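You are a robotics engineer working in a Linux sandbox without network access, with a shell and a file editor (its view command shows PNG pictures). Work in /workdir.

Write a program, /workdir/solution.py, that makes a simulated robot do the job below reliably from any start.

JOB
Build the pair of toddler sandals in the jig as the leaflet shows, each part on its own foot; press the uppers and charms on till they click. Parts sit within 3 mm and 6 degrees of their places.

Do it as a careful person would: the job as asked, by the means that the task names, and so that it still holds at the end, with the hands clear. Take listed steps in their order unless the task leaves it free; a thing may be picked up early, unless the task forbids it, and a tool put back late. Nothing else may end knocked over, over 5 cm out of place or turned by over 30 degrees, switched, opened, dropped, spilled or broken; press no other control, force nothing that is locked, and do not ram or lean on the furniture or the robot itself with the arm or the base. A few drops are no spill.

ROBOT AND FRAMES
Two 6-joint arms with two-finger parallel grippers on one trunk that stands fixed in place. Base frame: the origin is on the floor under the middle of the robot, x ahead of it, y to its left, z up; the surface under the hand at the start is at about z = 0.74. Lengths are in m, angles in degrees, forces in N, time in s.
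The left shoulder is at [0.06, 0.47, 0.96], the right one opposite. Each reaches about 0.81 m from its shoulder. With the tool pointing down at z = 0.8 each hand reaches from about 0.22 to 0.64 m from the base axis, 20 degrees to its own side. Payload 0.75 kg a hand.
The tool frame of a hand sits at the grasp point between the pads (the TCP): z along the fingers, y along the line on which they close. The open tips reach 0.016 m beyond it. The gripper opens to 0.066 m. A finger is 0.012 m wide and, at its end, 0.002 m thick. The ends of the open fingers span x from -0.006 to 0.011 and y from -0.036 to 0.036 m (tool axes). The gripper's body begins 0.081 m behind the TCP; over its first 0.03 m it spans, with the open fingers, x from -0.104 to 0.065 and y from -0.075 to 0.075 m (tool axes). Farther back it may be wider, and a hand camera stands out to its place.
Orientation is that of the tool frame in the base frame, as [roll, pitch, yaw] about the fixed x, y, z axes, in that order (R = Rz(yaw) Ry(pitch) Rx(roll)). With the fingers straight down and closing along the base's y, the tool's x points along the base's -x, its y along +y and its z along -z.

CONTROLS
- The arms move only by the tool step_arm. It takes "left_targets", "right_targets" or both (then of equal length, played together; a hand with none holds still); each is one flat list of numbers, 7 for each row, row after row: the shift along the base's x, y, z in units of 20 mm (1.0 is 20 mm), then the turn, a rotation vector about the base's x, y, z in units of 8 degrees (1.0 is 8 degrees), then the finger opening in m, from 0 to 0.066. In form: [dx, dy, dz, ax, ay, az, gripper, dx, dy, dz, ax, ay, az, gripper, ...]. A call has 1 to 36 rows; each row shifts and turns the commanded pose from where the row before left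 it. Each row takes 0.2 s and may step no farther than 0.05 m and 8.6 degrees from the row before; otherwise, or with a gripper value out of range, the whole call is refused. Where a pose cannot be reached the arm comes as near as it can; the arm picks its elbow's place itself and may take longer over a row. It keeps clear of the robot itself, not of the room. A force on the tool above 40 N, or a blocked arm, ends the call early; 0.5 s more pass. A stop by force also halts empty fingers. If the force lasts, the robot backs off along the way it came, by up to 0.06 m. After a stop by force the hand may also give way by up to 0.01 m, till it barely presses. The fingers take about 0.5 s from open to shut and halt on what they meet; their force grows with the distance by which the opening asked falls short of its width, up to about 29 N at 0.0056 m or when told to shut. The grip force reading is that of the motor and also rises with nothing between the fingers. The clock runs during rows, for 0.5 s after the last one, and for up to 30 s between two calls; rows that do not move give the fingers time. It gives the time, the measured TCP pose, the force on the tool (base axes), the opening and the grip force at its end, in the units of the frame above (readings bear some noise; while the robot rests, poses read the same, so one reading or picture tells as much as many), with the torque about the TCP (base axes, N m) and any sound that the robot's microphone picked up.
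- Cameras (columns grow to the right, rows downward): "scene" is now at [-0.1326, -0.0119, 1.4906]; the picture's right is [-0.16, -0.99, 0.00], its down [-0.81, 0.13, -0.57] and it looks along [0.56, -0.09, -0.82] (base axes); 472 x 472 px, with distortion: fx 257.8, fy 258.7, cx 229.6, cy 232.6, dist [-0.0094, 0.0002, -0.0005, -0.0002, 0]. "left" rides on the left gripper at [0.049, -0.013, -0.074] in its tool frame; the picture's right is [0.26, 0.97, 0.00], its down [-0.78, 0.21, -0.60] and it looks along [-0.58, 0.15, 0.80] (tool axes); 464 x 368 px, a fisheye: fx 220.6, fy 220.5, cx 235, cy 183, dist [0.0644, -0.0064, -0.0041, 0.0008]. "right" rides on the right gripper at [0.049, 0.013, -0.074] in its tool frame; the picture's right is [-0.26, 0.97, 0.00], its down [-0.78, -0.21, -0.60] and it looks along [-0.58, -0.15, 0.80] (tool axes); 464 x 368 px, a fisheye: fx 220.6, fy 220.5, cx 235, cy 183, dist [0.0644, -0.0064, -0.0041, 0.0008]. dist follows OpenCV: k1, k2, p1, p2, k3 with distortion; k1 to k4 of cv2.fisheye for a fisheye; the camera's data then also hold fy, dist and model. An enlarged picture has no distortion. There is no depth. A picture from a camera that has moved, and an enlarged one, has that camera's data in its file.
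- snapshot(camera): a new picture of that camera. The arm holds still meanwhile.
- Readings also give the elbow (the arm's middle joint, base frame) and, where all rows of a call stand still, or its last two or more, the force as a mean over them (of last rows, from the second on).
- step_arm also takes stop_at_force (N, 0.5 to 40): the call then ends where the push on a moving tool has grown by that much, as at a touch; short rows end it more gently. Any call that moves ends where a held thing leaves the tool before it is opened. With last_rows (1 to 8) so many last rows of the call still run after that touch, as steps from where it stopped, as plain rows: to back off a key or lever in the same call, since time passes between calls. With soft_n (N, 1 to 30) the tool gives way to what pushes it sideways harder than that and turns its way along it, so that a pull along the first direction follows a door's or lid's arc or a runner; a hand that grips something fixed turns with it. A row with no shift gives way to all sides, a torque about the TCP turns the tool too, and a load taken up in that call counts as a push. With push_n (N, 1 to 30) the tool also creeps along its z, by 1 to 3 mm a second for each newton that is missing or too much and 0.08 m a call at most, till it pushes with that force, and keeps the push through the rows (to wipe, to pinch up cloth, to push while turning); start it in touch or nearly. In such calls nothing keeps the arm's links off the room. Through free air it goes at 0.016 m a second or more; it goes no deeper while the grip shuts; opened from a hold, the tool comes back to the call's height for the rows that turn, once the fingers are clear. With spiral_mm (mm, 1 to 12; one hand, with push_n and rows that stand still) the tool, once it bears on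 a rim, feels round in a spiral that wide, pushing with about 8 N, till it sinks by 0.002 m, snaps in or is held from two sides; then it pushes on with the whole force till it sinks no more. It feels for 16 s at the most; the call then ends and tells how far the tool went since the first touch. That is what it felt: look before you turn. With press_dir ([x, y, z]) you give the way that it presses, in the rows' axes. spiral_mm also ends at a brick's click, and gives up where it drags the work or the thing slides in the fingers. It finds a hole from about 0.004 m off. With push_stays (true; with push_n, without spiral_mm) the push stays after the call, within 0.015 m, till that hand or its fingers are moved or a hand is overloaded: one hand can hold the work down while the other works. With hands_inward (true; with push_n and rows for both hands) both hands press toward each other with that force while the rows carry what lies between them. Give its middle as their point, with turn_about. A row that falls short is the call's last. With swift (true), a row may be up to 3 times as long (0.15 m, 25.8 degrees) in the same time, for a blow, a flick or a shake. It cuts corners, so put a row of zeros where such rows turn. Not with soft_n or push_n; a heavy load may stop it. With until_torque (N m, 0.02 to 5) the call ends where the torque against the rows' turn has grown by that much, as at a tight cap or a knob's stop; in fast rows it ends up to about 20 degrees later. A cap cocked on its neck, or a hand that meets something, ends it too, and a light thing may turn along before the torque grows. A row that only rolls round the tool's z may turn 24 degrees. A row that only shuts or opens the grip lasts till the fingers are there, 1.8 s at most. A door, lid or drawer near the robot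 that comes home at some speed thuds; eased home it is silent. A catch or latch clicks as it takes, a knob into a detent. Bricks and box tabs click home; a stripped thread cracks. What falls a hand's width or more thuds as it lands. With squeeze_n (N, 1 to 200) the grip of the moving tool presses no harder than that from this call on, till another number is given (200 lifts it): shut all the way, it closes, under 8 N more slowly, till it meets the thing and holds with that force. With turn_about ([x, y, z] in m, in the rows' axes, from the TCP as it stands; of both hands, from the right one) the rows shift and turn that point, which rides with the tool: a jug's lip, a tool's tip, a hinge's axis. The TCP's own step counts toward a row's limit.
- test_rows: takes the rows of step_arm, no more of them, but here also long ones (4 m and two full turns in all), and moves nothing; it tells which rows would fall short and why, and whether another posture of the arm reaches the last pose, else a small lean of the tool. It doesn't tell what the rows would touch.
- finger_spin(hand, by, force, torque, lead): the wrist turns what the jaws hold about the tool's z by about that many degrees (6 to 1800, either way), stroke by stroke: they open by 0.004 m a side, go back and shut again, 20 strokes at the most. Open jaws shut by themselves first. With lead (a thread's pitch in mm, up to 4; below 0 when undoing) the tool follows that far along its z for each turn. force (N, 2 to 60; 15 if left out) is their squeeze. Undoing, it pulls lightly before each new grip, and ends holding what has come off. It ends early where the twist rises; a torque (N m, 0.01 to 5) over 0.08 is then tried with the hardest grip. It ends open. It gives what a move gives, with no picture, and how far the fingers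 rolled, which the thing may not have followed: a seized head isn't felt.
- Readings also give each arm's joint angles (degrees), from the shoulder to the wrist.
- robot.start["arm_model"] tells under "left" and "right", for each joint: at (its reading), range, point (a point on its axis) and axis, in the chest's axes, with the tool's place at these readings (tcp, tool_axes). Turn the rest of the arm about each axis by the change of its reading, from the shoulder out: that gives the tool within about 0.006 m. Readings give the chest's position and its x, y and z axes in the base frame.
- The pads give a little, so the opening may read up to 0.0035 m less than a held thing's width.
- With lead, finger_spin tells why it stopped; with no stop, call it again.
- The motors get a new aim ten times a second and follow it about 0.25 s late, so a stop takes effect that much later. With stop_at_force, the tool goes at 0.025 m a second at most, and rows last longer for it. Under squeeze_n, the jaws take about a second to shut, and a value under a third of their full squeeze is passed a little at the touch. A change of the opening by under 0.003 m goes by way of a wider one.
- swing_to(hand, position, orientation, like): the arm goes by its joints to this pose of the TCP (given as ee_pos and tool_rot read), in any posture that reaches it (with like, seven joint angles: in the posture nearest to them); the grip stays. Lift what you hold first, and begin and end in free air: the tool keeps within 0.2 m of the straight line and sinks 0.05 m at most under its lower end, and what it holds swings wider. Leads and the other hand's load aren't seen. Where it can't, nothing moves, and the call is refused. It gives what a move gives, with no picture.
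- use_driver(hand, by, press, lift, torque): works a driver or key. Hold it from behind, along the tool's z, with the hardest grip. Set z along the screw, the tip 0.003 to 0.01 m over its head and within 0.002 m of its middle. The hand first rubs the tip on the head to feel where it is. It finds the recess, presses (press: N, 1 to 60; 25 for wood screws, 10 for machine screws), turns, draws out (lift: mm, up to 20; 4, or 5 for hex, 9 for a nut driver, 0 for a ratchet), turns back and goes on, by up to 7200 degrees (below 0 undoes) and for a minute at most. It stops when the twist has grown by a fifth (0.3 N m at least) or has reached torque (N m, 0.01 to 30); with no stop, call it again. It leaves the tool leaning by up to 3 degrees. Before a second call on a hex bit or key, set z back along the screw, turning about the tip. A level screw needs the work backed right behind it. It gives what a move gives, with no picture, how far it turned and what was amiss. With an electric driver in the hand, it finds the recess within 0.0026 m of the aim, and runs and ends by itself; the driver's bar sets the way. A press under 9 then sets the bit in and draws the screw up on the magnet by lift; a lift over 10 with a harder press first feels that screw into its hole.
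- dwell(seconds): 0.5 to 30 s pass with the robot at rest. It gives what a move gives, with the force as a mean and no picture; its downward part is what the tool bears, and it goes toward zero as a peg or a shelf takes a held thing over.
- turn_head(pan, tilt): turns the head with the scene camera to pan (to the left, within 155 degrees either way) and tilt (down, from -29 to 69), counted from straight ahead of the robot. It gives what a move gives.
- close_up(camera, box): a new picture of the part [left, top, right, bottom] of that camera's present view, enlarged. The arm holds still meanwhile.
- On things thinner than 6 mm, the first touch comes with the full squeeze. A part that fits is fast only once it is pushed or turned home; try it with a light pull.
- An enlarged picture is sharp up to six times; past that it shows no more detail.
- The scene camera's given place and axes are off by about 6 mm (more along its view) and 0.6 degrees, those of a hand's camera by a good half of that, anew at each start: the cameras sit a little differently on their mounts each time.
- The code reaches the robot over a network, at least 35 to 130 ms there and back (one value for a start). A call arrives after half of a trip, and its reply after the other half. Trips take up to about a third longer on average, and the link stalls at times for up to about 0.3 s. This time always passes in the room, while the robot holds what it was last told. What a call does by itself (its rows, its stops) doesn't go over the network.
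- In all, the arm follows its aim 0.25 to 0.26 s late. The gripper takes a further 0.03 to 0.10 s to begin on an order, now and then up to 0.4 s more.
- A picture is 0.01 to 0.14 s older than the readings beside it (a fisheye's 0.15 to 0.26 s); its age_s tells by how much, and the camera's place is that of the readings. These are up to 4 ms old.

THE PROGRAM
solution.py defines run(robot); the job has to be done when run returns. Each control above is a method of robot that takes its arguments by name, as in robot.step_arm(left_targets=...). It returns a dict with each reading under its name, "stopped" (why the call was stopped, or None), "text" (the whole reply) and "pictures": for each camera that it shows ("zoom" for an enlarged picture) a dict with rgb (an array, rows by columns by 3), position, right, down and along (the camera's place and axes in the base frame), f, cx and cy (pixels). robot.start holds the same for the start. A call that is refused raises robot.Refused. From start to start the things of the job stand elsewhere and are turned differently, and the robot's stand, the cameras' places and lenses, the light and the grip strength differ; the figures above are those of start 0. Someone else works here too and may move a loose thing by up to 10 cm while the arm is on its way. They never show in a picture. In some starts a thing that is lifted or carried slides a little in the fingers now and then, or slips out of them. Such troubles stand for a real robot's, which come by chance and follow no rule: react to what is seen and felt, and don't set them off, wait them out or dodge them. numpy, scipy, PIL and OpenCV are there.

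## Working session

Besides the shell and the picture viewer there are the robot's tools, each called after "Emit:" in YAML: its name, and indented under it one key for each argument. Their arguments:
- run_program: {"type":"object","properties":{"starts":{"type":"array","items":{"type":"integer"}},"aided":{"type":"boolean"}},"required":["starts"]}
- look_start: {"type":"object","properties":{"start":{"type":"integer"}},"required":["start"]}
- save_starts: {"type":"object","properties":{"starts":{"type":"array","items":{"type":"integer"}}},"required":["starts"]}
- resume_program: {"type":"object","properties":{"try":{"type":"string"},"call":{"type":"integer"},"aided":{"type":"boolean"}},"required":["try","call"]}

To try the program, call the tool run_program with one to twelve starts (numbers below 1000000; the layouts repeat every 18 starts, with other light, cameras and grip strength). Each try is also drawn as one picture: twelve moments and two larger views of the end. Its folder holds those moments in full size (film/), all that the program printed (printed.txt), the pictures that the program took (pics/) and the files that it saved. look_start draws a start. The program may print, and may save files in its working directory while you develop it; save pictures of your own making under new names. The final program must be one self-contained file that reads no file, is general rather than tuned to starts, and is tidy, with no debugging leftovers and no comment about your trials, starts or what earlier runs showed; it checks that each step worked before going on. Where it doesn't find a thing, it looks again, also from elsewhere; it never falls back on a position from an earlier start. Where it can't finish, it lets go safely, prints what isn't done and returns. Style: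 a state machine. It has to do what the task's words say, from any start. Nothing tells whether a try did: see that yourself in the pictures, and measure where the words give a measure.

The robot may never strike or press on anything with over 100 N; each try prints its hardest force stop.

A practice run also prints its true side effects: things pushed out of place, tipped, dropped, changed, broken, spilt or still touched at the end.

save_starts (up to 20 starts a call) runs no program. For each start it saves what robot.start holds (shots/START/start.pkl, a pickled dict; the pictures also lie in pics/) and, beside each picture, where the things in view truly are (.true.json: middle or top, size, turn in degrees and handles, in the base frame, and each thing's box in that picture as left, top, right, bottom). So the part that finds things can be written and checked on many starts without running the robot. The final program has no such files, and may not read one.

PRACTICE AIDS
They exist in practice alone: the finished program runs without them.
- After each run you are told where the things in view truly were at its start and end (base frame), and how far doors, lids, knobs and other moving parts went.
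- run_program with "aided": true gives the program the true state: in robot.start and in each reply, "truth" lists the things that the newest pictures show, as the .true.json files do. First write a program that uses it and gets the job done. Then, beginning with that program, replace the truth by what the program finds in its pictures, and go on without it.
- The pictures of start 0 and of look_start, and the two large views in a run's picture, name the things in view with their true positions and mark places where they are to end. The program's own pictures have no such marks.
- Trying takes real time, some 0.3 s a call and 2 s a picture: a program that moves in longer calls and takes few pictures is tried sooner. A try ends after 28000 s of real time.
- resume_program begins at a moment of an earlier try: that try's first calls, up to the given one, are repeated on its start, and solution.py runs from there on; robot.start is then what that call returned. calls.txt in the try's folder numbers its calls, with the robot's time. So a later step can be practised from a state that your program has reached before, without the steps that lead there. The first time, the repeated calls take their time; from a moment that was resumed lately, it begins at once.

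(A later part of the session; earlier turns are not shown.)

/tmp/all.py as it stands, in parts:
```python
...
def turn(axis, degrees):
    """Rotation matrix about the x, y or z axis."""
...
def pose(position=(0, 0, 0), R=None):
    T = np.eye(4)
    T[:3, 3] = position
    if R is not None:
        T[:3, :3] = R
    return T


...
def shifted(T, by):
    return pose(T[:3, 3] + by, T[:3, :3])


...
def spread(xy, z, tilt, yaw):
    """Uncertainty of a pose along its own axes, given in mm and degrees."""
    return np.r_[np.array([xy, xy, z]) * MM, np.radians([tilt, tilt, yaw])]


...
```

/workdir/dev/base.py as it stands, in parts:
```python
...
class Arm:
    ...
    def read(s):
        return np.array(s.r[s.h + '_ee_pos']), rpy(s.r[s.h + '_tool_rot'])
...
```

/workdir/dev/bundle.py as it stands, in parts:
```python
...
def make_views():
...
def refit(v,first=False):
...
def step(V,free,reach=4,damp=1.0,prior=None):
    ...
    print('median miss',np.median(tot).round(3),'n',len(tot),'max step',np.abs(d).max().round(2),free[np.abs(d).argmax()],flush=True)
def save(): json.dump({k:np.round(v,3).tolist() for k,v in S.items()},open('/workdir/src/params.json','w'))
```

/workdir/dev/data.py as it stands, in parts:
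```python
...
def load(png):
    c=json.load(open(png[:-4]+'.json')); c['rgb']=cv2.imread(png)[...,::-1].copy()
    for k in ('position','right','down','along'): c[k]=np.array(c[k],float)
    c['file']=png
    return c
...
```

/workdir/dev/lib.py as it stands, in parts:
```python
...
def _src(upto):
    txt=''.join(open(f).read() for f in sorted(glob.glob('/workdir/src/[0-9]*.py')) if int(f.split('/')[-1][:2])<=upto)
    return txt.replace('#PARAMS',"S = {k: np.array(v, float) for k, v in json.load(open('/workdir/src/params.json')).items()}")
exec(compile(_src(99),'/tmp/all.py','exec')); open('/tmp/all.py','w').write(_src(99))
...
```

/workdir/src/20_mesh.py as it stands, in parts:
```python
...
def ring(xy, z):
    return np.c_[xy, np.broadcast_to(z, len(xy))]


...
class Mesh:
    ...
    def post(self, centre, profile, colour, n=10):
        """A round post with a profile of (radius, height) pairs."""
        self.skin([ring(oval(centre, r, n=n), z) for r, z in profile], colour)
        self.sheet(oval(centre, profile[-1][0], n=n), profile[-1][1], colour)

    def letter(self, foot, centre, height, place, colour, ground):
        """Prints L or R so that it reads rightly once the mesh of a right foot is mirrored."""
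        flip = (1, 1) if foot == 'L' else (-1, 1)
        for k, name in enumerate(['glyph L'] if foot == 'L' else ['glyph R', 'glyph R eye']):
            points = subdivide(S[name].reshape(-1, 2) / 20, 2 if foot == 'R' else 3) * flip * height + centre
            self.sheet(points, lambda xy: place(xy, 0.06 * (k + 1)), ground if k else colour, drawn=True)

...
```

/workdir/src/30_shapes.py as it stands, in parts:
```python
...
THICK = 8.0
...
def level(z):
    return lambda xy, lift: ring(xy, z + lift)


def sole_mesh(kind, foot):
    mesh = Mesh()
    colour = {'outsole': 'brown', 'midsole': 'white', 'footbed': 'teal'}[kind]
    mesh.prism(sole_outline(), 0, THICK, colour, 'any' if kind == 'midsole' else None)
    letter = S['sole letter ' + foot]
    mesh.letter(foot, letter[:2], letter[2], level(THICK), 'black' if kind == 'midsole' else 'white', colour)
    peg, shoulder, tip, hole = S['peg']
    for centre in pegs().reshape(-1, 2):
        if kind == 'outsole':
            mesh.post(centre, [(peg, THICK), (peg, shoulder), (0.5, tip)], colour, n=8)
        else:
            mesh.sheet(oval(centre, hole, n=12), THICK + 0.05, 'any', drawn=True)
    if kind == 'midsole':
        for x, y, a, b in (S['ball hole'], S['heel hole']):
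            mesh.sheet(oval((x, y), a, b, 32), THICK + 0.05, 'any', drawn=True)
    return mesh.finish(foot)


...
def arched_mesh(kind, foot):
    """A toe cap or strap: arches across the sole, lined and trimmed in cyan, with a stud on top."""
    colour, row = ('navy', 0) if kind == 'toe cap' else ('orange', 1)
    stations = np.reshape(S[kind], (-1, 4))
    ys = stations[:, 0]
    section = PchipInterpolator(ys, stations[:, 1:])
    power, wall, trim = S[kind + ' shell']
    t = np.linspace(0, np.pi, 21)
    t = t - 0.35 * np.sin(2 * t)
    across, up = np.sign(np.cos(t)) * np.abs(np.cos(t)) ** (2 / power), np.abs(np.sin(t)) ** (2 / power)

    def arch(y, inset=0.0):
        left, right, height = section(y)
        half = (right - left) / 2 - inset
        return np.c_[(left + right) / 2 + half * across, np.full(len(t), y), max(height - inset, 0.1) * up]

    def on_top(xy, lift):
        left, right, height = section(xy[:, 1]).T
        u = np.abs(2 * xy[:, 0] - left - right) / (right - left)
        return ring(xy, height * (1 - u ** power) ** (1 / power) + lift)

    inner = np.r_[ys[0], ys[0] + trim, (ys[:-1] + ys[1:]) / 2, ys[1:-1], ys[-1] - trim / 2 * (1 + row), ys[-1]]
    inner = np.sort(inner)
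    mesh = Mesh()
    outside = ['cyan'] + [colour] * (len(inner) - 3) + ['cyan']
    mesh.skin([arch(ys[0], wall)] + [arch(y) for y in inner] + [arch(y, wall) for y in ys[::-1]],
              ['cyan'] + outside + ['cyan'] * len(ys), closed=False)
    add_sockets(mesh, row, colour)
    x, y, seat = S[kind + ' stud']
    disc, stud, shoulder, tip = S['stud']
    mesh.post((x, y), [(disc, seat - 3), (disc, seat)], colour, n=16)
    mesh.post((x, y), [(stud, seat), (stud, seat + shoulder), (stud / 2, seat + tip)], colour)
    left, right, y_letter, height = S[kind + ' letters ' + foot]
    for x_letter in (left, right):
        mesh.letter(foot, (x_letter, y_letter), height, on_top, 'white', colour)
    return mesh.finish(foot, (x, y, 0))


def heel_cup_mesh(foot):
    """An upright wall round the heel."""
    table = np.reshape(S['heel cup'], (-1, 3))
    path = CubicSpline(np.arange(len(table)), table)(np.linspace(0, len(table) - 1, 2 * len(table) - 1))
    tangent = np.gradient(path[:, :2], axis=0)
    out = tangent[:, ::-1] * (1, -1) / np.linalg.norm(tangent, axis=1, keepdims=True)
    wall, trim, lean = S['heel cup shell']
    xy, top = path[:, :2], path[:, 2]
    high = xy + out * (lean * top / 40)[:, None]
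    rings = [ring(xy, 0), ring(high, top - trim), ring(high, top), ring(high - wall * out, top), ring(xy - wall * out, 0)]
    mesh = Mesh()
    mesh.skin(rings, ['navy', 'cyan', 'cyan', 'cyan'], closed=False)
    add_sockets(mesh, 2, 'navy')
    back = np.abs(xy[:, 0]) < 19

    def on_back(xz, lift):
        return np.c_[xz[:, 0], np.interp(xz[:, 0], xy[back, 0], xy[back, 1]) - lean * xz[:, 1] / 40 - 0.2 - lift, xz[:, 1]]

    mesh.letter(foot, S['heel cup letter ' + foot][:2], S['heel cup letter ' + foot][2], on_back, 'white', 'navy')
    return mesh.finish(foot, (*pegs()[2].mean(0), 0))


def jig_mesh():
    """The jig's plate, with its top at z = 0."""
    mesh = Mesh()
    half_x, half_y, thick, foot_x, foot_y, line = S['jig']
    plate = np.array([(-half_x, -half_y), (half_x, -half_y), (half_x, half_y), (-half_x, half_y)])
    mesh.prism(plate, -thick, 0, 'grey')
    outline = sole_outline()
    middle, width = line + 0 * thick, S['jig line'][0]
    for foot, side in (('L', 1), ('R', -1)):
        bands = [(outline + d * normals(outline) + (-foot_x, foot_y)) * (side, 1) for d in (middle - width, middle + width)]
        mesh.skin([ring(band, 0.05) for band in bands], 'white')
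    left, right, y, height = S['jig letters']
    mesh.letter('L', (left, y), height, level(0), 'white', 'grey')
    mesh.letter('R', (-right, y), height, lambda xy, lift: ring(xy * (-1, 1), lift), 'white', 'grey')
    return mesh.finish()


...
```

View /tmp/m1.png

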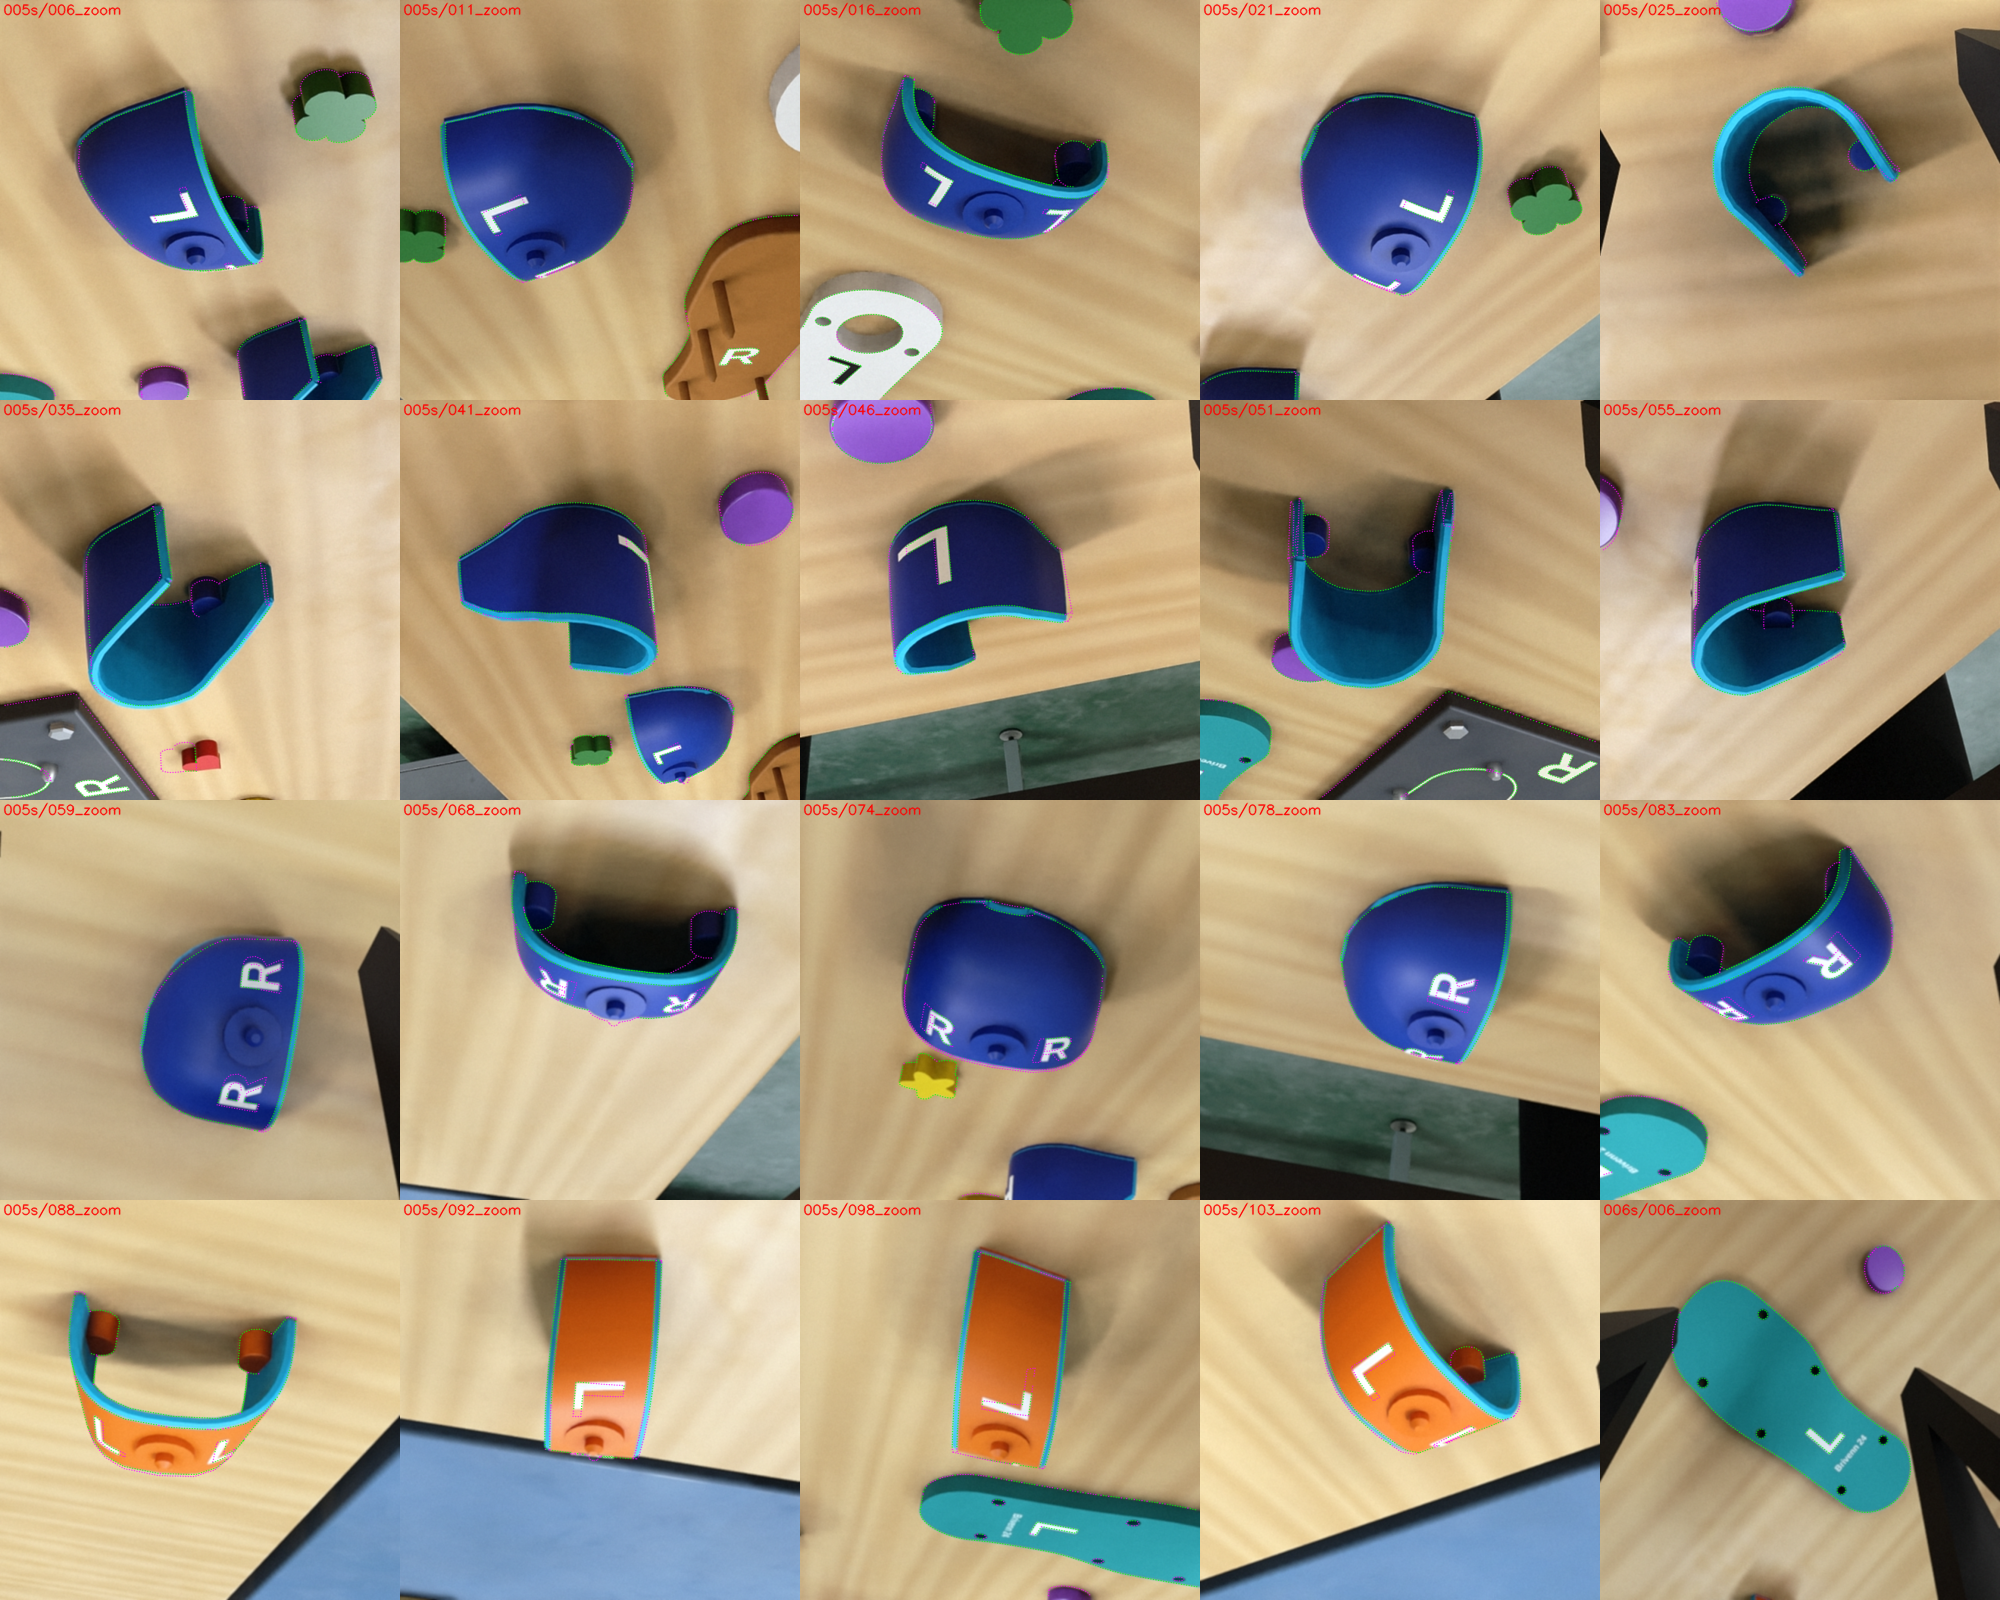

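```bash
cd /workdir && python3 - <<'EOF'
import json,numpy as np
p='/workdir/src/20_mesh.py'; s=open(p).read()
s=s.replace("""    def letter(self, foot, centre, height, place, colour, ground):
        \"\"\"Prints L or R so that it reads rightly once the mesh of a right foot is mirrored.\"\"\"
        flip = (1, 1) if foot == 'L' else (-1, 1)
""","""    def letter(self, foot, layout, place, colour, ground):
        \"\"\"Prints L or R so that it reads rightly once the mesh of a right foot is mirrored.\"\"\"
        x, y, height, width, slant = layout
        stretch = np.array([(width if foot == 'L' else -width, 0), (slant, height)])
""").replace("* flip * height + centre","@ stretch + (x, y)")
open(p,'w').write(s)
p='/workdir/src/30_shapes.py'; s=open(p).read()
s=s.replace("""    letter = S['sole letter ' + foot]
    mesh.letter(foot, letter[:2], letter[2], level(THICK),""","""    mesh.letter(foot, S['sole letter ' + foot], level(THICK),""")
s=s.replace("""    left, right, y_letter, height = S[kind + ' letters ' + foot]
    for x_letter in (left, right):
        mesh.letter(foot, (x_letter, y_letter), height, on_top, 'white', colour)
""","""    for layout in S[kind + ' letters ' + foot].reshape(2, -1):
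        mesh.letter(foot, layout, on_top, 'white', colour)
""")
s=s.replace("mesh.letter(foot, S['heel cup letter ' + foot][:2], S['heel cup letter ' + foot][2], on_back,","mesh.letter(foot, S['heel cup letter ' + foot], on_back,")
s=s.replace("""    left, right, y, height = S['jig letters']
    mesh.letter('L', (left, y), height, level(0), 'white', 'grey')
    mesh.letter('R', (-right, y), height, lambda xy, lift: ring(xy * (-1, 1), lift), 'white', 'grey')
""","""    left, right = S['jig letters'].reshape(2, -1)
    mesh.letter('L', left, level(0), 'white', 'grey')
    mesh.letter('R', right, lambda xy, lift: ring(xy * (-1, 1), lift), 'white', 'grey')
""")
s=s.replace("""    power, wall, trim = S[kind + ' shell']
""","""    power, wall, trim, front_trim = S[kind + ' shell']
""").replace("ys[-1] - trim / 2 * (1 + row)","ys[-1] - front_trim")
s=s.replace("""    mesh.post((x, y), [(disc, seat - 3), (disc, seat)], colour, n=16)
    mesh.post((x, y), [(stud, seat), (stud, seat + shoulder), (stud / 2, seat + tip)], colour)""","""    mesh.post((x, y), [(disc, seat - 4), (disc, seat)], colour, n=16)  #DISC
    mesh.post((x, y), [(stud, seat), (stud, seat + shoulder), (stud / 2, seat + tip)], colour)  #STUD""")
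open(p,'w').write(s)
P=json.load(open('/workdir/src/params.json'))
for f in 'LR':
    x,y,h=P['sole letter '+f]; P['sole letter '+f]=[x,y,h,h,0]
    x,y,h=P['heel cup letter '+f]; P['heel cup letter '+f]=[x,y,h,h,0]
    for k in('toe cap','strap'):
        a,b,y,h=P[k+' letters '+f]
        if k=='toe cap' and f=='R': a,b,y,h=-16.4,17.9,51.6,9.5
        P[k+' letters '+f]=[a,y,h,h*0.85,0,b,y,h,h*0.85,0]
a,b,y,h=P['jig letters']; P['jig letters']=[a,y,h,h,0,-b,y,h,h,0]
P['toe cap shell'].append(0.6); P['strap shell'].append(1.3)
json.dump(P,open('/workdir/src/params.json','w'))
EOF
cat > dev/runbundle.py <<'EOF'
exec(open('/workdir/dev/bundle.py').read())
V=make_views()
for v in V:
    for b in v['B']:
        if b.key[0]=='heart': b.T=b.prior=b.T@pose((0,-0.003,0)); b.doubt=spread(6,0.01,0.01,10)
    if '005s/035' in v['name']: v['B']=[b for b in v['B'] if b.key[0]!='heart']
    refit(v,True)
skip={'stud','toe cap stud','strap stud','finger','jig pins','jig pin','strap letters R','heel cup letter R'}
free=[(k,i) for k in S if k not in skip for i in range(len(S[k])) if (k,i) not in {('heart',2),('peg',1),('peg',2)}]
S0={k:v.copy() for k,v in S.items()}
def prior(H,g,free):
    idx={f:n for n,f in enumerate(free)}
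    for n,(k,i) in enumerate(free):
        w=30 if k.startswith('glyph') else 3
        H[n,n]+=w; g[n]+=w*(S0[k][i]-S[k][i])
    for c in (0,1):
        J=[idx['outline',i] for i in range(c,96,2)]; e=(S0['outline'][c::2]-S['outline'][c::2]).mean()
        H[np.ix_(J,J)]+=1e5/48**2; g[J]+=1e5*e/48
    # points of the outline and of the heel cup stay at their places along the curve
    for k,st in (('outline',2),('heel cup',3)):
        A=S0[k].reshape(-1,st)[:,:2]; t=np.gradient(A,axis=0); t/=np.linalg.norm(t,axis=1,keepdims=True)
        for j in range(1,len(A)-1):
            J=[idx[k,j*st],idx[k,j*st+1]]; H[np.ix_(J,J)]+=300*np.outer(t[j],t[j]); g[J]+=300*t[j]*(t[j]@(S0[k]-S[k])[j*st:j*st+2])
for r in (8,6,5,4,4,3,3):
    step(V,free,r,5,prior)
    for v in V: refit(v)
    save()
pickle.dump(V,open('/tmp/V.pkl','wb'))
for k in S: print(k,S[k])
EOF
(OMP_NUM_THREADS=1 timeout 1500 python3 dev/runbundle.py > /tmp/bundle.log 2>&1 &) ; sleep 45; cat /tmp/bundle.log
```

```text
median miss 0.254 n 51290 max step 1.62 ('strap letters L', 9)
```

```bash
cd /workdir && for s in 0 1 2 3 4 5 6 7 8; do stat -c '%w %y %n' runs/003_start$s/pics/000_scene.png runs/003_start$s/printed.txt | awk '{print $2,$5,$7}'; done; cat runs/003_start0/printed.txt; ls runs/006_start0; head -20 runs/006_start0/calls.txt | cut -c1-200; cat /tmp/bundle.log
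```

```text
18:06:09.124946881 00:00:00.000000000 runs/003_start0/pics/000_scene.png
18:06:09.074278889 18:06:16.748946539 runs/003_start0/printed.txt
18:06:07.272946965 00:00:00.000000000 runs/003_start1/pics/000_scene.png
18:06:07.239764256 18:06:16.756946539 runs/003_start1/printed.txt
18:06:08.112946927 00:00:00.000000000 runs/003_start2/pics/000_scene.png
18:06:08.013775977 18:06:17.156946521 runs/003_start2/printed.txt
18:06:09.968946844 00:00:00.000000000 runs/003_start3/pics/000_scene.png
18:06:09.949745760 18:06:18.108946478 runs/003_start3/printed.txt
18:06:39.704945508 00:00:00.000000000 runs/003_start4/pics/000_scene.png
18:06:39.668945510 18:06:47.144945174 runs/003_start4/printed.txt
18:06:37.308945616 00:00:00.000000000 runs/003_start5/pics/000_scene.png
18:06:37.288945617 18:06:45.692945239 runs/003_start5/printed.txt
18:06:35.492945697 00:00:00.000000000 runs/003_start6/pics/000_scene.png
18:06:35.456945699 18:06:44.224945305 runs/003_start6/printed.txt
18:06:42.608945378 00:00:00.000000000 runs/003_start7/pics/000_scene.png
18:06:42.519112838 18:06:50.844945008 runs/003_start7/printed.txt
18:07:07.492944260 00:00:00.000000000 runs/003_start8/pics/000_scene.png
18:07:07.483479442 18:07:15.484943901 runs/003_start8/printed.txt
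2.778642177581787 [0.2593, 0.6178, 1.0519] [0.2585, -0.6177, 1.0536]
6.9979448318481445
calls.txt
film
film.png
log.pkl
pics
printed.txt
solution.py
1 2.1 s swing_to
2 4.3 s swing_to
3 6.6 s swing_to
4 7.7 s step_arm
5 7.8 s close_up
6 8.8 s step_arm
7 12.9 s swing_to
8 14.1 s step_arm
9 14.2 s close_up
10 15.1 s step_arm
11 16.3 s swing_to
12 17.5 s step_arm
13 17.5 s close_up
14 18.5 s step_arm
15 20.9 s swing_to
16 22.0 s step_arm
17 22.1 s close_up
18 23.1 s step_arm
19 25.2 s swing_to
20 26.3 s step_arm
median miss 0.254 n 51290 max step 1.62 ('strap letters L', 9)
median miss 0.242 n 51027 max step 0.72 ('strap letters L', 9)
median miss 0.234 n 50696 max step 0.5 ('outline', 94)
median miss 0.228 n 50276 max step 0.33 ('outline', 94)
```

```bash
cd /workdir && cat /tmp/bundle.log | cut -c1-250; cat > src/50_kinematics.py <<'EOF'


# ---------------------------------------------------------------- kinematics
# Joint angles are in degrees: waist, shoulder, elbow, forearm roll, wrist pitch, wrist roll.

SIDES = {'left': 1, 'right': -1}
UPPER_ARM, FOREARM, HAND, CRANK = 0.30594, 0.300, 0.1998, 11.31
SHOULDER = np.array([0.06, 0.47, 0.96])


def tool_at(side, q):
    waist = turn('z', -side * q[0])
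    forearm = waist @ turn('y', q[1] + q[2])
    R = forearm @ turn('z', -side * q[3]) @ turn('y', q[4]) @ turn('z', -side * q[5])
    upper_arm = waist @ turn('y', q[1] + CRANK)
    return pose(SHOULDER * (1, side, 1) + UPPER_ARM * upper_arm[:, 2] + FOREARM * forearm[:, 2] + HAND * R[:, 2], R)


def joints_at(side, T):
    """Joint angles for one tool pose or an array of them; not a number where a pose is out of reach."""
    R = T[..., :3, :3]
    x, y, z = np.moveaxis(T[..., :3, 3] - HAND * R[..., 2] - SHOULDER * (1, side, 1), -1, 0)
    cosine = (x * x + y * y + z * z - UPPER_ARM ** 2 - FOREARM ** 2) / (2 * UPPER_ARM * FOREARM)
    bend = np.arccos(np.where(np.abs(cosine) <= 1, cosine, np.nan))
    waist = np.arctan2(y, x)
    lean = np.arctan2(np.hypot(x, y), z) - np.arctan2(FOREARM * np.sin(bend), UPPER_ARM + FOREARM * np.cos(bend))
    cw, sw, cp, sp = (f(a)[..., None] for a in (waist, lean + bend) for f in (np.cos, np.sin))
    ahead, across = cw * R[..., 0, :] + sw * R[..., 1, :], cw * R[..., 1, :] - sw * R[..., 0, :]
    under, along = cp * ahead - sp * R[..., 2, :], sp * ahead + cp * R[..., 2, :]
    q = [-side * waist, lean, bend, -side * np.arctan2(across[..., 2], under[..., 2]),
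         np.arccos(np.clip(along[..., 2], -1, 1)), -side * np.arctan2(along[..., 1], -along[..., 0])]
    return np.degrees(np.stack(q, -1)) + (0, -CRANK, CRANK, 0, 0, 0)


def levers(q):
    """The pull of gravity on each joint, about 1 at its greatest."""
    s1, s2, s3, s4 = np.sin(np.radians([q[1] + CRANK, q[1] + q[2], q[3], q[4]]))
    c2, c3, c4 = np.cos(np.radians([q[1] + q[2], q[3], q[4]]))
    elbow = 0.88 * s2 + 0.12 * (s2 * c4 + c2 * s4 * c3)
    return np.array([0, 0.62 * s1 + 0.38 * elbow, elbow, -s2 * s4 * s3, s2 * c4 * c3 + c2 * s4, 0])
EOF
cat > dev/mk.py <<'EOF'
import sys,glob,json,numpy as np
# usage: mk.py upto extra files...
upto=int(sys.argv[1])
txt=''.join(open(f).read() for f in sorted(glob.glob('/workdir/src/[0-9]*.py')) if int(f.split('/')[-1][:2])<=upto)
P=json.load(open('/workdir/src/params.json'))
txt=txt.replace('#PARAMS','S = {k: np.array(v, float) for k, v in '+repr(P)+'.items()}')
for f in sys.argv[2:]: txt+='\n\n'+open(f).read()
open('/workdir/solution.py','w').write(txt)
compile(txt,'solution.py','exec')
EOF
cat > dev/exp4.py <<'EOF'
import pickle, time
np.set_printoptions(precision=2,suppress=True,linewidth=200)
def T_of(r,h): return pose(r[h+'_ee_pos'],Rotation.from_euler('xyz',r[h+'_tool_rot'],degrees=True).as_matrix())
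def leaning(heading,tilt,flip): return turn('z',heading)@turn('y',180-tilt)@turn('z',180*flip)
class J:
    def __init__(s,robot,h,log): s.robot,s.h,s.side,s.log=robot,h,SIDES[h],log
    def swing(s,T):
        q=joints_at(s.side,T)
        s.r=s.robot.swing_to(hand=s.h,position=T[:3,3].tolist(),orientation=Rotation.from_matrix(T[:3,:3]).as_euler('xyz',degrees=True).tolist(),like=np.insert(q,2,0).tolist()); s.q=q
    def drive(s,qs,tag,g=0.03,**kw):
        rows=[]; q0=s.q
        for q in qs:
            A,B=tool_at(s.side,s.q),tool_at(s.side,q); s.q=q
            rows+=list((B[:3,3]-A[:3,3])/0.02)+list(np.degrees(Rotation.from_matrix(B[:3,:3]@A[:3,:3].T).as_rotvec())/8)+[g]
        s.r=s.robot.step_arm(**{s.h+'_targets':[float(v) for v in rows]},**kw)
        s.read=joints_at(s.side,T_of(s.r,s.h))
        s.log.append(dict(tag=tag,h=s.h,q0=q0,qs=np.array(qs),read=s.read,F=s.r[s.h+'_wrist_force'],t=s.r['time'],stopped=s.r['stopped']))
        return s.read
def run(robot):
    log=[]; L=J(robot,'left',log); R=J(robot,'right',log)
    L.swing(pose((0.3,0.55,0.98),leaning(0,0,0)))
    band=np.array([0.3,0.8,0.5,0.3,0.3,0.3])
    for k,(p,hd,tl,fl) in enumerate([((0.5,-0.1,0.87),0,35,1),((0.34,-0.4,0.87),60,10,0),((0.5,0.05,0.87),50,40,1)]):
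        T=pose(p,leaning(hd,tl,fl)); q=joints_at(-1,T)
        if abs(q[5])>160: T=T@pose(R=turn('z',30)); q=joints_at(-1,T)
        R.swing(T)
        d=joints_at(-1,shifted(T,(0,0,-0.001)))-q; sg=np.where(d>=0,1,-1)
        print(q,d)
        # slow sweep of all joints together
        if k<2:
            R.drive([q-sg*2]*2,(k,'pre'))
            for a in np.r_[np.arange(-1.8,1.01,0.2),np.arange(0.8,-1.9,-0.2)]: R.drive([q+sg*a],(k,'sweep'))
        for n in (1,3,6):
            for rep in range(4):
                R.drive([q-sg*(2*band+0.7)]*2,(k,'back'))
                R.drive([q-sg*0.8*(1-(i+1)/n) for i in range(n)] if n>1 else [q],(k,'approach',n))
                if rep==0: R.drive([q,q],(k,'wait',n))
        for step in (3,8):
          for rep in range(2):
            R.drive([q-sg*(2*band+0.7)]*2,(k,'back')); R.drive([q-sg*0.5,q-sg*0.25,q],(k,'approach',3))
            for i in range(1,4):
                R.drive([joints_at(-1,shifted(T,(0,0,-0.001*step*(i-1+f)))) for f in (1/3,2/3,1)],(k,'descend',step,i))
            R.drive([q],(k,'up'))
    pickle.dump(log,open('log.pkl','wb'))
EOF
python3 dev/mk.py 50 dev/exp4.py
```

```text
median miss 0.254 n 51290 max step 1.62 ('strap letters L', 9)
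median miss 0.242 n 51027 max step 0.72 ('strap letters L', 9)
median miss 0.234 n 50696 max step 0.5 ('outline', 94)
median miss 0.228 n 50276 max step 0.33 ('outline', 94)
median miss 0.227 n 50217 max step 0.22 ('outline', 94)
median miss 0.221 n 49839 max step 0.17 ('outline', 0)
median miss 0.219 n 49789 max step 0.12 ('heel cup', 0)
outline [ -2.88 -79.93   7.81 -78.96  15.18 -75.29  21.13 -69.02  24.6  -60.85  24.23 -52.54  22.76 -44.67  22.06 -36.73  21.59 -28.78  21.5  -20.85  21.85 -13.14  23.58  -5.48  26.     2.02  28.57   9.64
  30.72  17.57  31.46  25.79  31.39  33.89  31.26  41.81  30.97  49.82  30.71  57.93  29.02  66.14  24.85  73.37  18.04  77.99  10.18  79.67   2.18  79.64  -5.5   78.23 -12.71  75.11 -18.99  70.62
 -23.94  64.93 -27.22  58.14 -28.71  50.55 -29.6   42.67 -30.72  34.8  -31.2   26.94 -31.09  19.06 -30.42  11.12 -29.37   3.25 -28.26  -4.64 -27.17 -12.59 -26.51 -20.63 -25.95 -28.65 -25.5  -36.67
 -25.07 -44.67 -24.82 -52.66 -24.22 -60.42 -21.58 -67.78 -16.38 -73.87 -11.76 -76.9 ]
pegs [-23.46  46.65  25.14  46.77 -24.03   5.76  21.64   5.76 -19.1  -50.14  18.18 -50.38]
peg [ 2.22 28.05 30.82  2.63]
ball hole [ 0.05 28.74 14.56 15.57]
heel hole [  0.14 -52.12  11.59  13.58]
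ball cushion [13.24 14.15]
heel cushion [10.15 12.11]
star [11.32 10.97 10.06  8.81  7.56  6.57  6.21]
flower [10.36 10.17  9.94  9.52  9.01  8.33  7.5 ]
clover [10.99 10.89 10.65 10.24  9.63  8.83  7.12]
heart [0.63 0.62 0.  ]
socket [5.29 8.57]
stud [7.5 2.  3.5 5. ]
toe cap [ 38.51 -30.59  30.81  28.69  50.62 -28.74  30.2   28.21  60.39 -26.73  29.65  25.8   68.69 -20.05  26.93  21.23  74.39 -13.5   22.9   13.85  79.83   0.32  11.05   1.09]
toe cap shell [2.89 2.7  1.27 0.53]
toe cap stud [ 1.1  53.15 29.  ]
strap [ -8.5  -27.69  22.87  40.35   7.08 -29.73  27.34  39.32  18.54 -31.13  30.6   37.85]
strap shell [2.92 2.34 1.29 1.42]
strap stud [-0.03  5.38 40.  ]
heel cup [-27.83 -40.94  26.05 -26.49 -45.01  28.71 -26.3  -52.99  32.63 -25.69 -61.26  36.42 -22.62 -69.    37.96 -16.8  -75.1   39.23  -9.24 -79.27  40.18  -0.81 -79.97  40.35   7.52 -78.68  40.1   14.55
 -74.54  39.43  19.98 -68.3   38.06  22.95 -60.61  36.43  22.66 -52.7   32.81  21.02 -44.89  28.89  19.75 -34.99  22.54  19.75 -28.36  17.09]
heel cup shell [ 3.05  1.12 -2.2 ]
jig [109.8  109.5    9.78  56.51   5.2    0.38]
jig line [0.81]
jig pins [ 12.4  83.5 -34.6  44.   35.8  44.  -30.4 -40.   27.4 -40.    5.6 -84.   12.4  83.5 -35.8  44.   34.6  44.  -27.4 -40.   30.4 -40.    5.6 -84. ]
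jig pin [3.5 0.  3.5 5.  1.2 9. ]
jig letters [-28.26 -93.79  23.99  24.93  -0.18 -29.52 -93.99  24.17  24.32  -0.13]
sole letter L [ -1.4  -21.74  18.06  18.76  -0.12]
sole letter R [ -2.49 -21.97  17.2   17.62   0.01]
toe cap letters L [-16.14  50.74  12.16   9.81   0.86  17.96  50.95  12.3   10.06   0.39]
toe cap letters R [-16.65  50.83  10.7    8.54   0.9   17.67  50.67  10.57   8.3    0.02]
strap letters L [-17.5    5.    12.5    9.26  -0.87  15.9    5.03  12.43  11.12   2.5 ]
strap letters R [-16.61   5.06  12.29  10.45   0.    16.45   5.06  12.29  10.45   0.  ]
heel cup letter L [-2.9  18.92 19.59 18.35  0.06]
heel cup letter R [-1.96 18.83 19.58 19.58  0.  ]
finger [ 16.52  -1.88   7.83  -0.     2.17 -22.45 -16.34  15.44   4.08  19.7  -36.34 -21.48  18.32   5.51  25.05 -41.44 -23.35  23.21   6.03  25.38 -45.7  -24.89  26.52   6.48  25.84 -50.32 -26.7   26.89
   6.98  26.31 -54.28 -26.41  25.09   7.4   26.75 -57.02 -24.01  22.18   7.97  27.06 -58.5  -19.39  18.41   7.85  26.94 -80.4  -19.28  18.52   7.85  26.94]
glyph L [ -7.29 -10.16   7.19 -10.18   7.18  -6.67  -3.17  -6.64  -3.    10.04  -7.15  10.02]
glyph R [ -9.26 -10.04  -4.87 -10.02  -4.94  -2.41  -0.24  -2.5    4.36 -10.06   9.25 -10.03   3.91  -1.72   6.88   0.15   8.13   3.99   7.02   7.62   4.41   9.53   0.81  10.07  -9.29  10.03]
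glyph R eye [-4.96  0.92  0.61  0.97  2.94  1.63  3.83  3.81  2.99  5.96  0.39  6.62 -4.97  6.67]
```

Emit:
run_program:
  starts: [0,1,2]

```text
start 0: the program ran to its end; ended at 222 s after 217 calls; force stops 0; side effects: none; picture: runs/007_start0/film.png
truly, at the start (base frame, m): left outsole middle [0.469, 0.074, 0.755], turned -89.0 degrees; left midsole middle [0.458, -0.425, 0.744], turned -94.0 degrees; left footbed middle [0.44, 0.287, 0.744], turned -90.0 degrees; heel cushion middle [0.453, 0.195, 0.744], turned 61.0 degrees; ball cushion middle [0.297, -0.048, 0.744], turned -149.0 degrees; right outsole middle [0.365, -0.563, 0.755], turned -19.0 degrees; right midsole middle [0.615, 0.168, 0.744], turned 86.0 degrees; right footbed middle [0.48, -0.295, 0.744], turned -92.0 degrees; heel cushion middle [0.351, -0.284, 0.744], turned -2.0 degrees; ball cushion middle [0.311, 0.011, 0.744], turned 110.0 degrees; left toe cap middle [0.316, -0.428, 0.757], turned -82.0 degrees; clover charm middle [0.264, -0.447, 0.744], turned 156.0 degrees; left instep strap middle [0.371, 0.41, 0.762], turned 98.0 degrees; star charm middle [0.264, 0.147, 0.744], turned -43.0 degrees; left heel cup middle [0.29, -0.292, 0.76], turned 110.0 degrees; right toe cap middle [0.276, 0.229, 0.757], turned 2.0 degrees
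truly, at the end (base frame, m): left outsole middle [0.469, 0.074, 0.755], turned -89.0 degrees; left midsole middle [0.458, -0.425, 0.744], turned -94.0 degrees; left footbed middle [0.44, 0.287, 0.744], turned -90.0 degrees; heel cushion middle [0.453, 0.195, 0.744], turned 61.0 degrees; ball cushion middle [0.297, -0.048, 0.744], turned -149.0 degrees; right outsole middle [0.365, -0.563, 0.755], turned -19.0 degrees; right midsole middle [0.615, 0.168, 0.744], turned 86.0 degrees; right footbed middle [0.48, -0.295, 0.744], turned -92.0 degrees; heel cushion middle [0.351, -0.284, 0.744], turned -2.0 degrees; ball cushion middle [0.311, 0.011, 0.744], turned 110.0 degrees; left toe cap middle [0.316, -0.428, 0.757], turned -82.0 degrees; clover charm middle [0.264, -0.447, 0.744], turned 156.0 degrees; left instep strap middle [0.371, 0.41, 0.762], turned 98.0 degrees; star charm middle [0.264, 0.147, 0.744], turned -43.0 degrees; left heel cup middle [0.29, -0.292, 0.76], turned 110.0 degrees; right toe cap middle [0.276, 0.229, 0.757], turned 2.0 degrees
[  48.67   35.88   80.7   -37.41   45.15 -108.69] [ 0.    0.09  0.05 -0.08 -0.11  0.12]
[  8.65  -3.96 134.92  11.4   43.32 -59.27] [ 0.    0.15  0.08  0.05 -0.22 -0.07]
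[  49.71   49.08   58.      0.34   32.92 -150.51] [ 0.    0.08  0.05  0.   -0.13 -0.  ]

start 1: the program ran to its end; ended at 219 s after 217 calls; force stops 0; side effects: none; picture: runs/007_start1/film.png
truly, at the start (base frame, m): left outsole middle [0.54, 0.175, 0.755], turned -90.0 degrees; left midsole middle [0.582, -0.308, 0.744], turned -109.0 degrees; left footbed middle [0.705, 0.406, 0.744], turned -160.0 degrees; heel cushion middle [0.432, 0.253, 0.744], turned 126.0 degrees; ball cushion middle [0.418, 0.143, 0.744], turned 52.0 degrees; right outsole middle [0.569, -0.432, 0.755], turned 95.0 degrees; right midsole middle [0.612, 0.269, 0.744], turned -88.0 degrees; right footbed middle [0.525, -0.181, 0.744], turned -96.0 degrees; heel cushion middle [0.332, -0.329, 0.744], turned -171.0 degrees; ball cushion middle [0.356, -0.154, 0.744], turned -59.0 degrees; left toe cap middle [0.389, -0.269, 0.757], turned -93.0 degrees; clover charm middle [0.359, -0.425, 0.744], turned 4.0 degrees; left instep strap middle [0.3, 0.097, 0.762], turned -126.0 degrees; star charm middle [0.45, 0.448, 0.744], turned -146.0 degrees; left heel cup middle [0.35, -0.064, 0.76], turned -38.0 degrees; right toe cap middle [0.392, 0.341, 0.757], turned 50.0 degrees
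truly, at the end (base frame, m): left outsole middle [0.54, 0.175, 0.755], turned -90.0 degrees; left midsole middle [0.582, -0.308, 0.744], turned -109.0 degrees; left footbed middle [0.705, 0.406, 0.744], turned -160.0 degrees; heel cushion middle [0.432, 0.253, 0.744], turned 126.0 degrees; ball cushion middle [0.418, 0.143, 0.744], turned 52.0 degrees; right midsole middle [0.612, 0.269, 0.744], turned -88.0 degrees; right footbed middle [0.525, -0.181, 0.744], turned -96.0 degrees; ball cushion middle [0.356, -0.154, 0.744], turned -59.0 degrees; left toe cap middle [0.389, -0.269, 0.757], turned -93.0 degrees; left instep strap middle [0.3, 0.097, 0.762], turned -126.0 degrees; star charm middle [0.45, 0.448, 0.744], turned -146.0 degrees; left heel cup middle [0.35, -0.064, 0.76], turned -38.0 degrees; right toe cap middle [0.392, 0.341, 0.757], turned 50.0 degrees; flower charm middle [0.455, 0.362, 0.744], turned -170.0 degrees; right instep strap middle [0.399, -0.531, 0.762], turned 84.0 degrees; heart charm middle [0.296, 0.181, 0.744], turned -13.0 degrees
[  48.67   35.88   80.7   -37.41   45.15 -108.69] [ 0.    0.09  0.05 -0.08 -0.11  0.12]
[  8.65  -3.96 134.92  11.4   43.32 -59.27] [ 0.    0.15  0.08  0.05 -0.22 -0.07]
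[  49.71   49.08   58.      0.34   32.92 -150.51] [ 0.    0.08  0.05  0.   -0.13 -0.  ]

start 2: the program ran to its end; ended at 227 s after 217 calls; force stops 0; side effects: none; picture: runs/007_start2/film.png
truly, at the start (base frame, m): left outsole middle [0.523, 0.029, 0.755], turned -90.0 degrees; left midsole middle [0.543, -0.455, 0.744], turned -88.0 degrees; left footbed middle [0.577, 0.327, 0.744], turned -163.0 degrees; heel cushion middle [0.353, -0.079, 0.744], turned 97.0 degrees; ball cushion middle [0.318, -0.131, 0.744], turned 154.0 degrees; right outsole middle [0.618, -0.603, 0.755], turned -170.0 degrees; right midsole middle [0.56, 0.134, 0.744], turned -105.0 degrees; right footbed middle [0.536, -0.353, 0.744], turned -87.0 degrees; heel cushion middle [0.385, -0.491, 0.744], turned 172.0 degrees; ball cushion middle [0.342, -0.235, 0.744], turned 20.0 degrees; left toe cap middle [0.315, -0.376, 0.757], turned -164.0 degrees; clover charm middle [0.296, -0.461, 0.744], turned -50.0 degrees; left instep strap middle [0.298, 0.061, 0.762], turned -94.0 degrees; star charm middle [0.421, 0.224, 0.744], turned 5.0 degrees; left heel cup middle [0.404, -0.371, 0.76], turned 20.0 degrees; right toe cap middle [0.383, 0.136, 0.757], turned -78.0 degrees
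truly, at the end (base frame, m): left outsole middle [0.523, 0.029, 0.755], turned -90.0 degrees; left midsole middle [0.543, -0.455, 0.744], turned -88.0 degrees; left footbed middle [0.577, 0.327, 0.744], turned -163.0 degrees; heel cushion middle [0.353, -0.079, 0.744], turned 97.0 degrees; ball cushion middle [0.318, -0.131, 0.744], turned 154.0 degrees; right outsole middle [0.618, -0.603, 0.755], turned -170.0 degrees; right midsole middle [0.56, 0.134, 0.744], turned -105.0 degrees; right footbed middle [0.536, -0.353, 0.744], turned -87.0 degrees; heel cushion middle [0.385, -0.491, 0.744], turned 172.0 degrees; ball cushion middle [0.342, -0.235, 0.744], turned 20.0 degrees; left toe cap middle [0.315, -0.376, 0.757], turned -164.0 degrees; clover charm middle [0.296, -0.461, 0.744], turned -50.0 degrees; left instep strap middle [0.298, 0.061, 0.762], turned -94.0 degrees; star charm middle [0.421, 0.224, 0.744], turned 5.0 degrees; left heel cup middle [0.404, -0.371, 0.76], turned 20.0 degrees; right toe cap middle [0.383, 0.136, 0.757], turned -78.0 degrees
[  48.67   35.88   80.7   -37.41   45.15 -108.69] [ 0.    0.09  0.05 -0.08 -0.11  0.12]
[  8.65  -3.96 134.92  11.4   43.32 -59.27] [ 0.    0.15  0.08  0.05 -0.22 -0.07]
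[  49.71   49.08   58.      0.34   32.92 -150.51] [ 0.    0.08  0.05  0.   -0.13 -0.  ]
```

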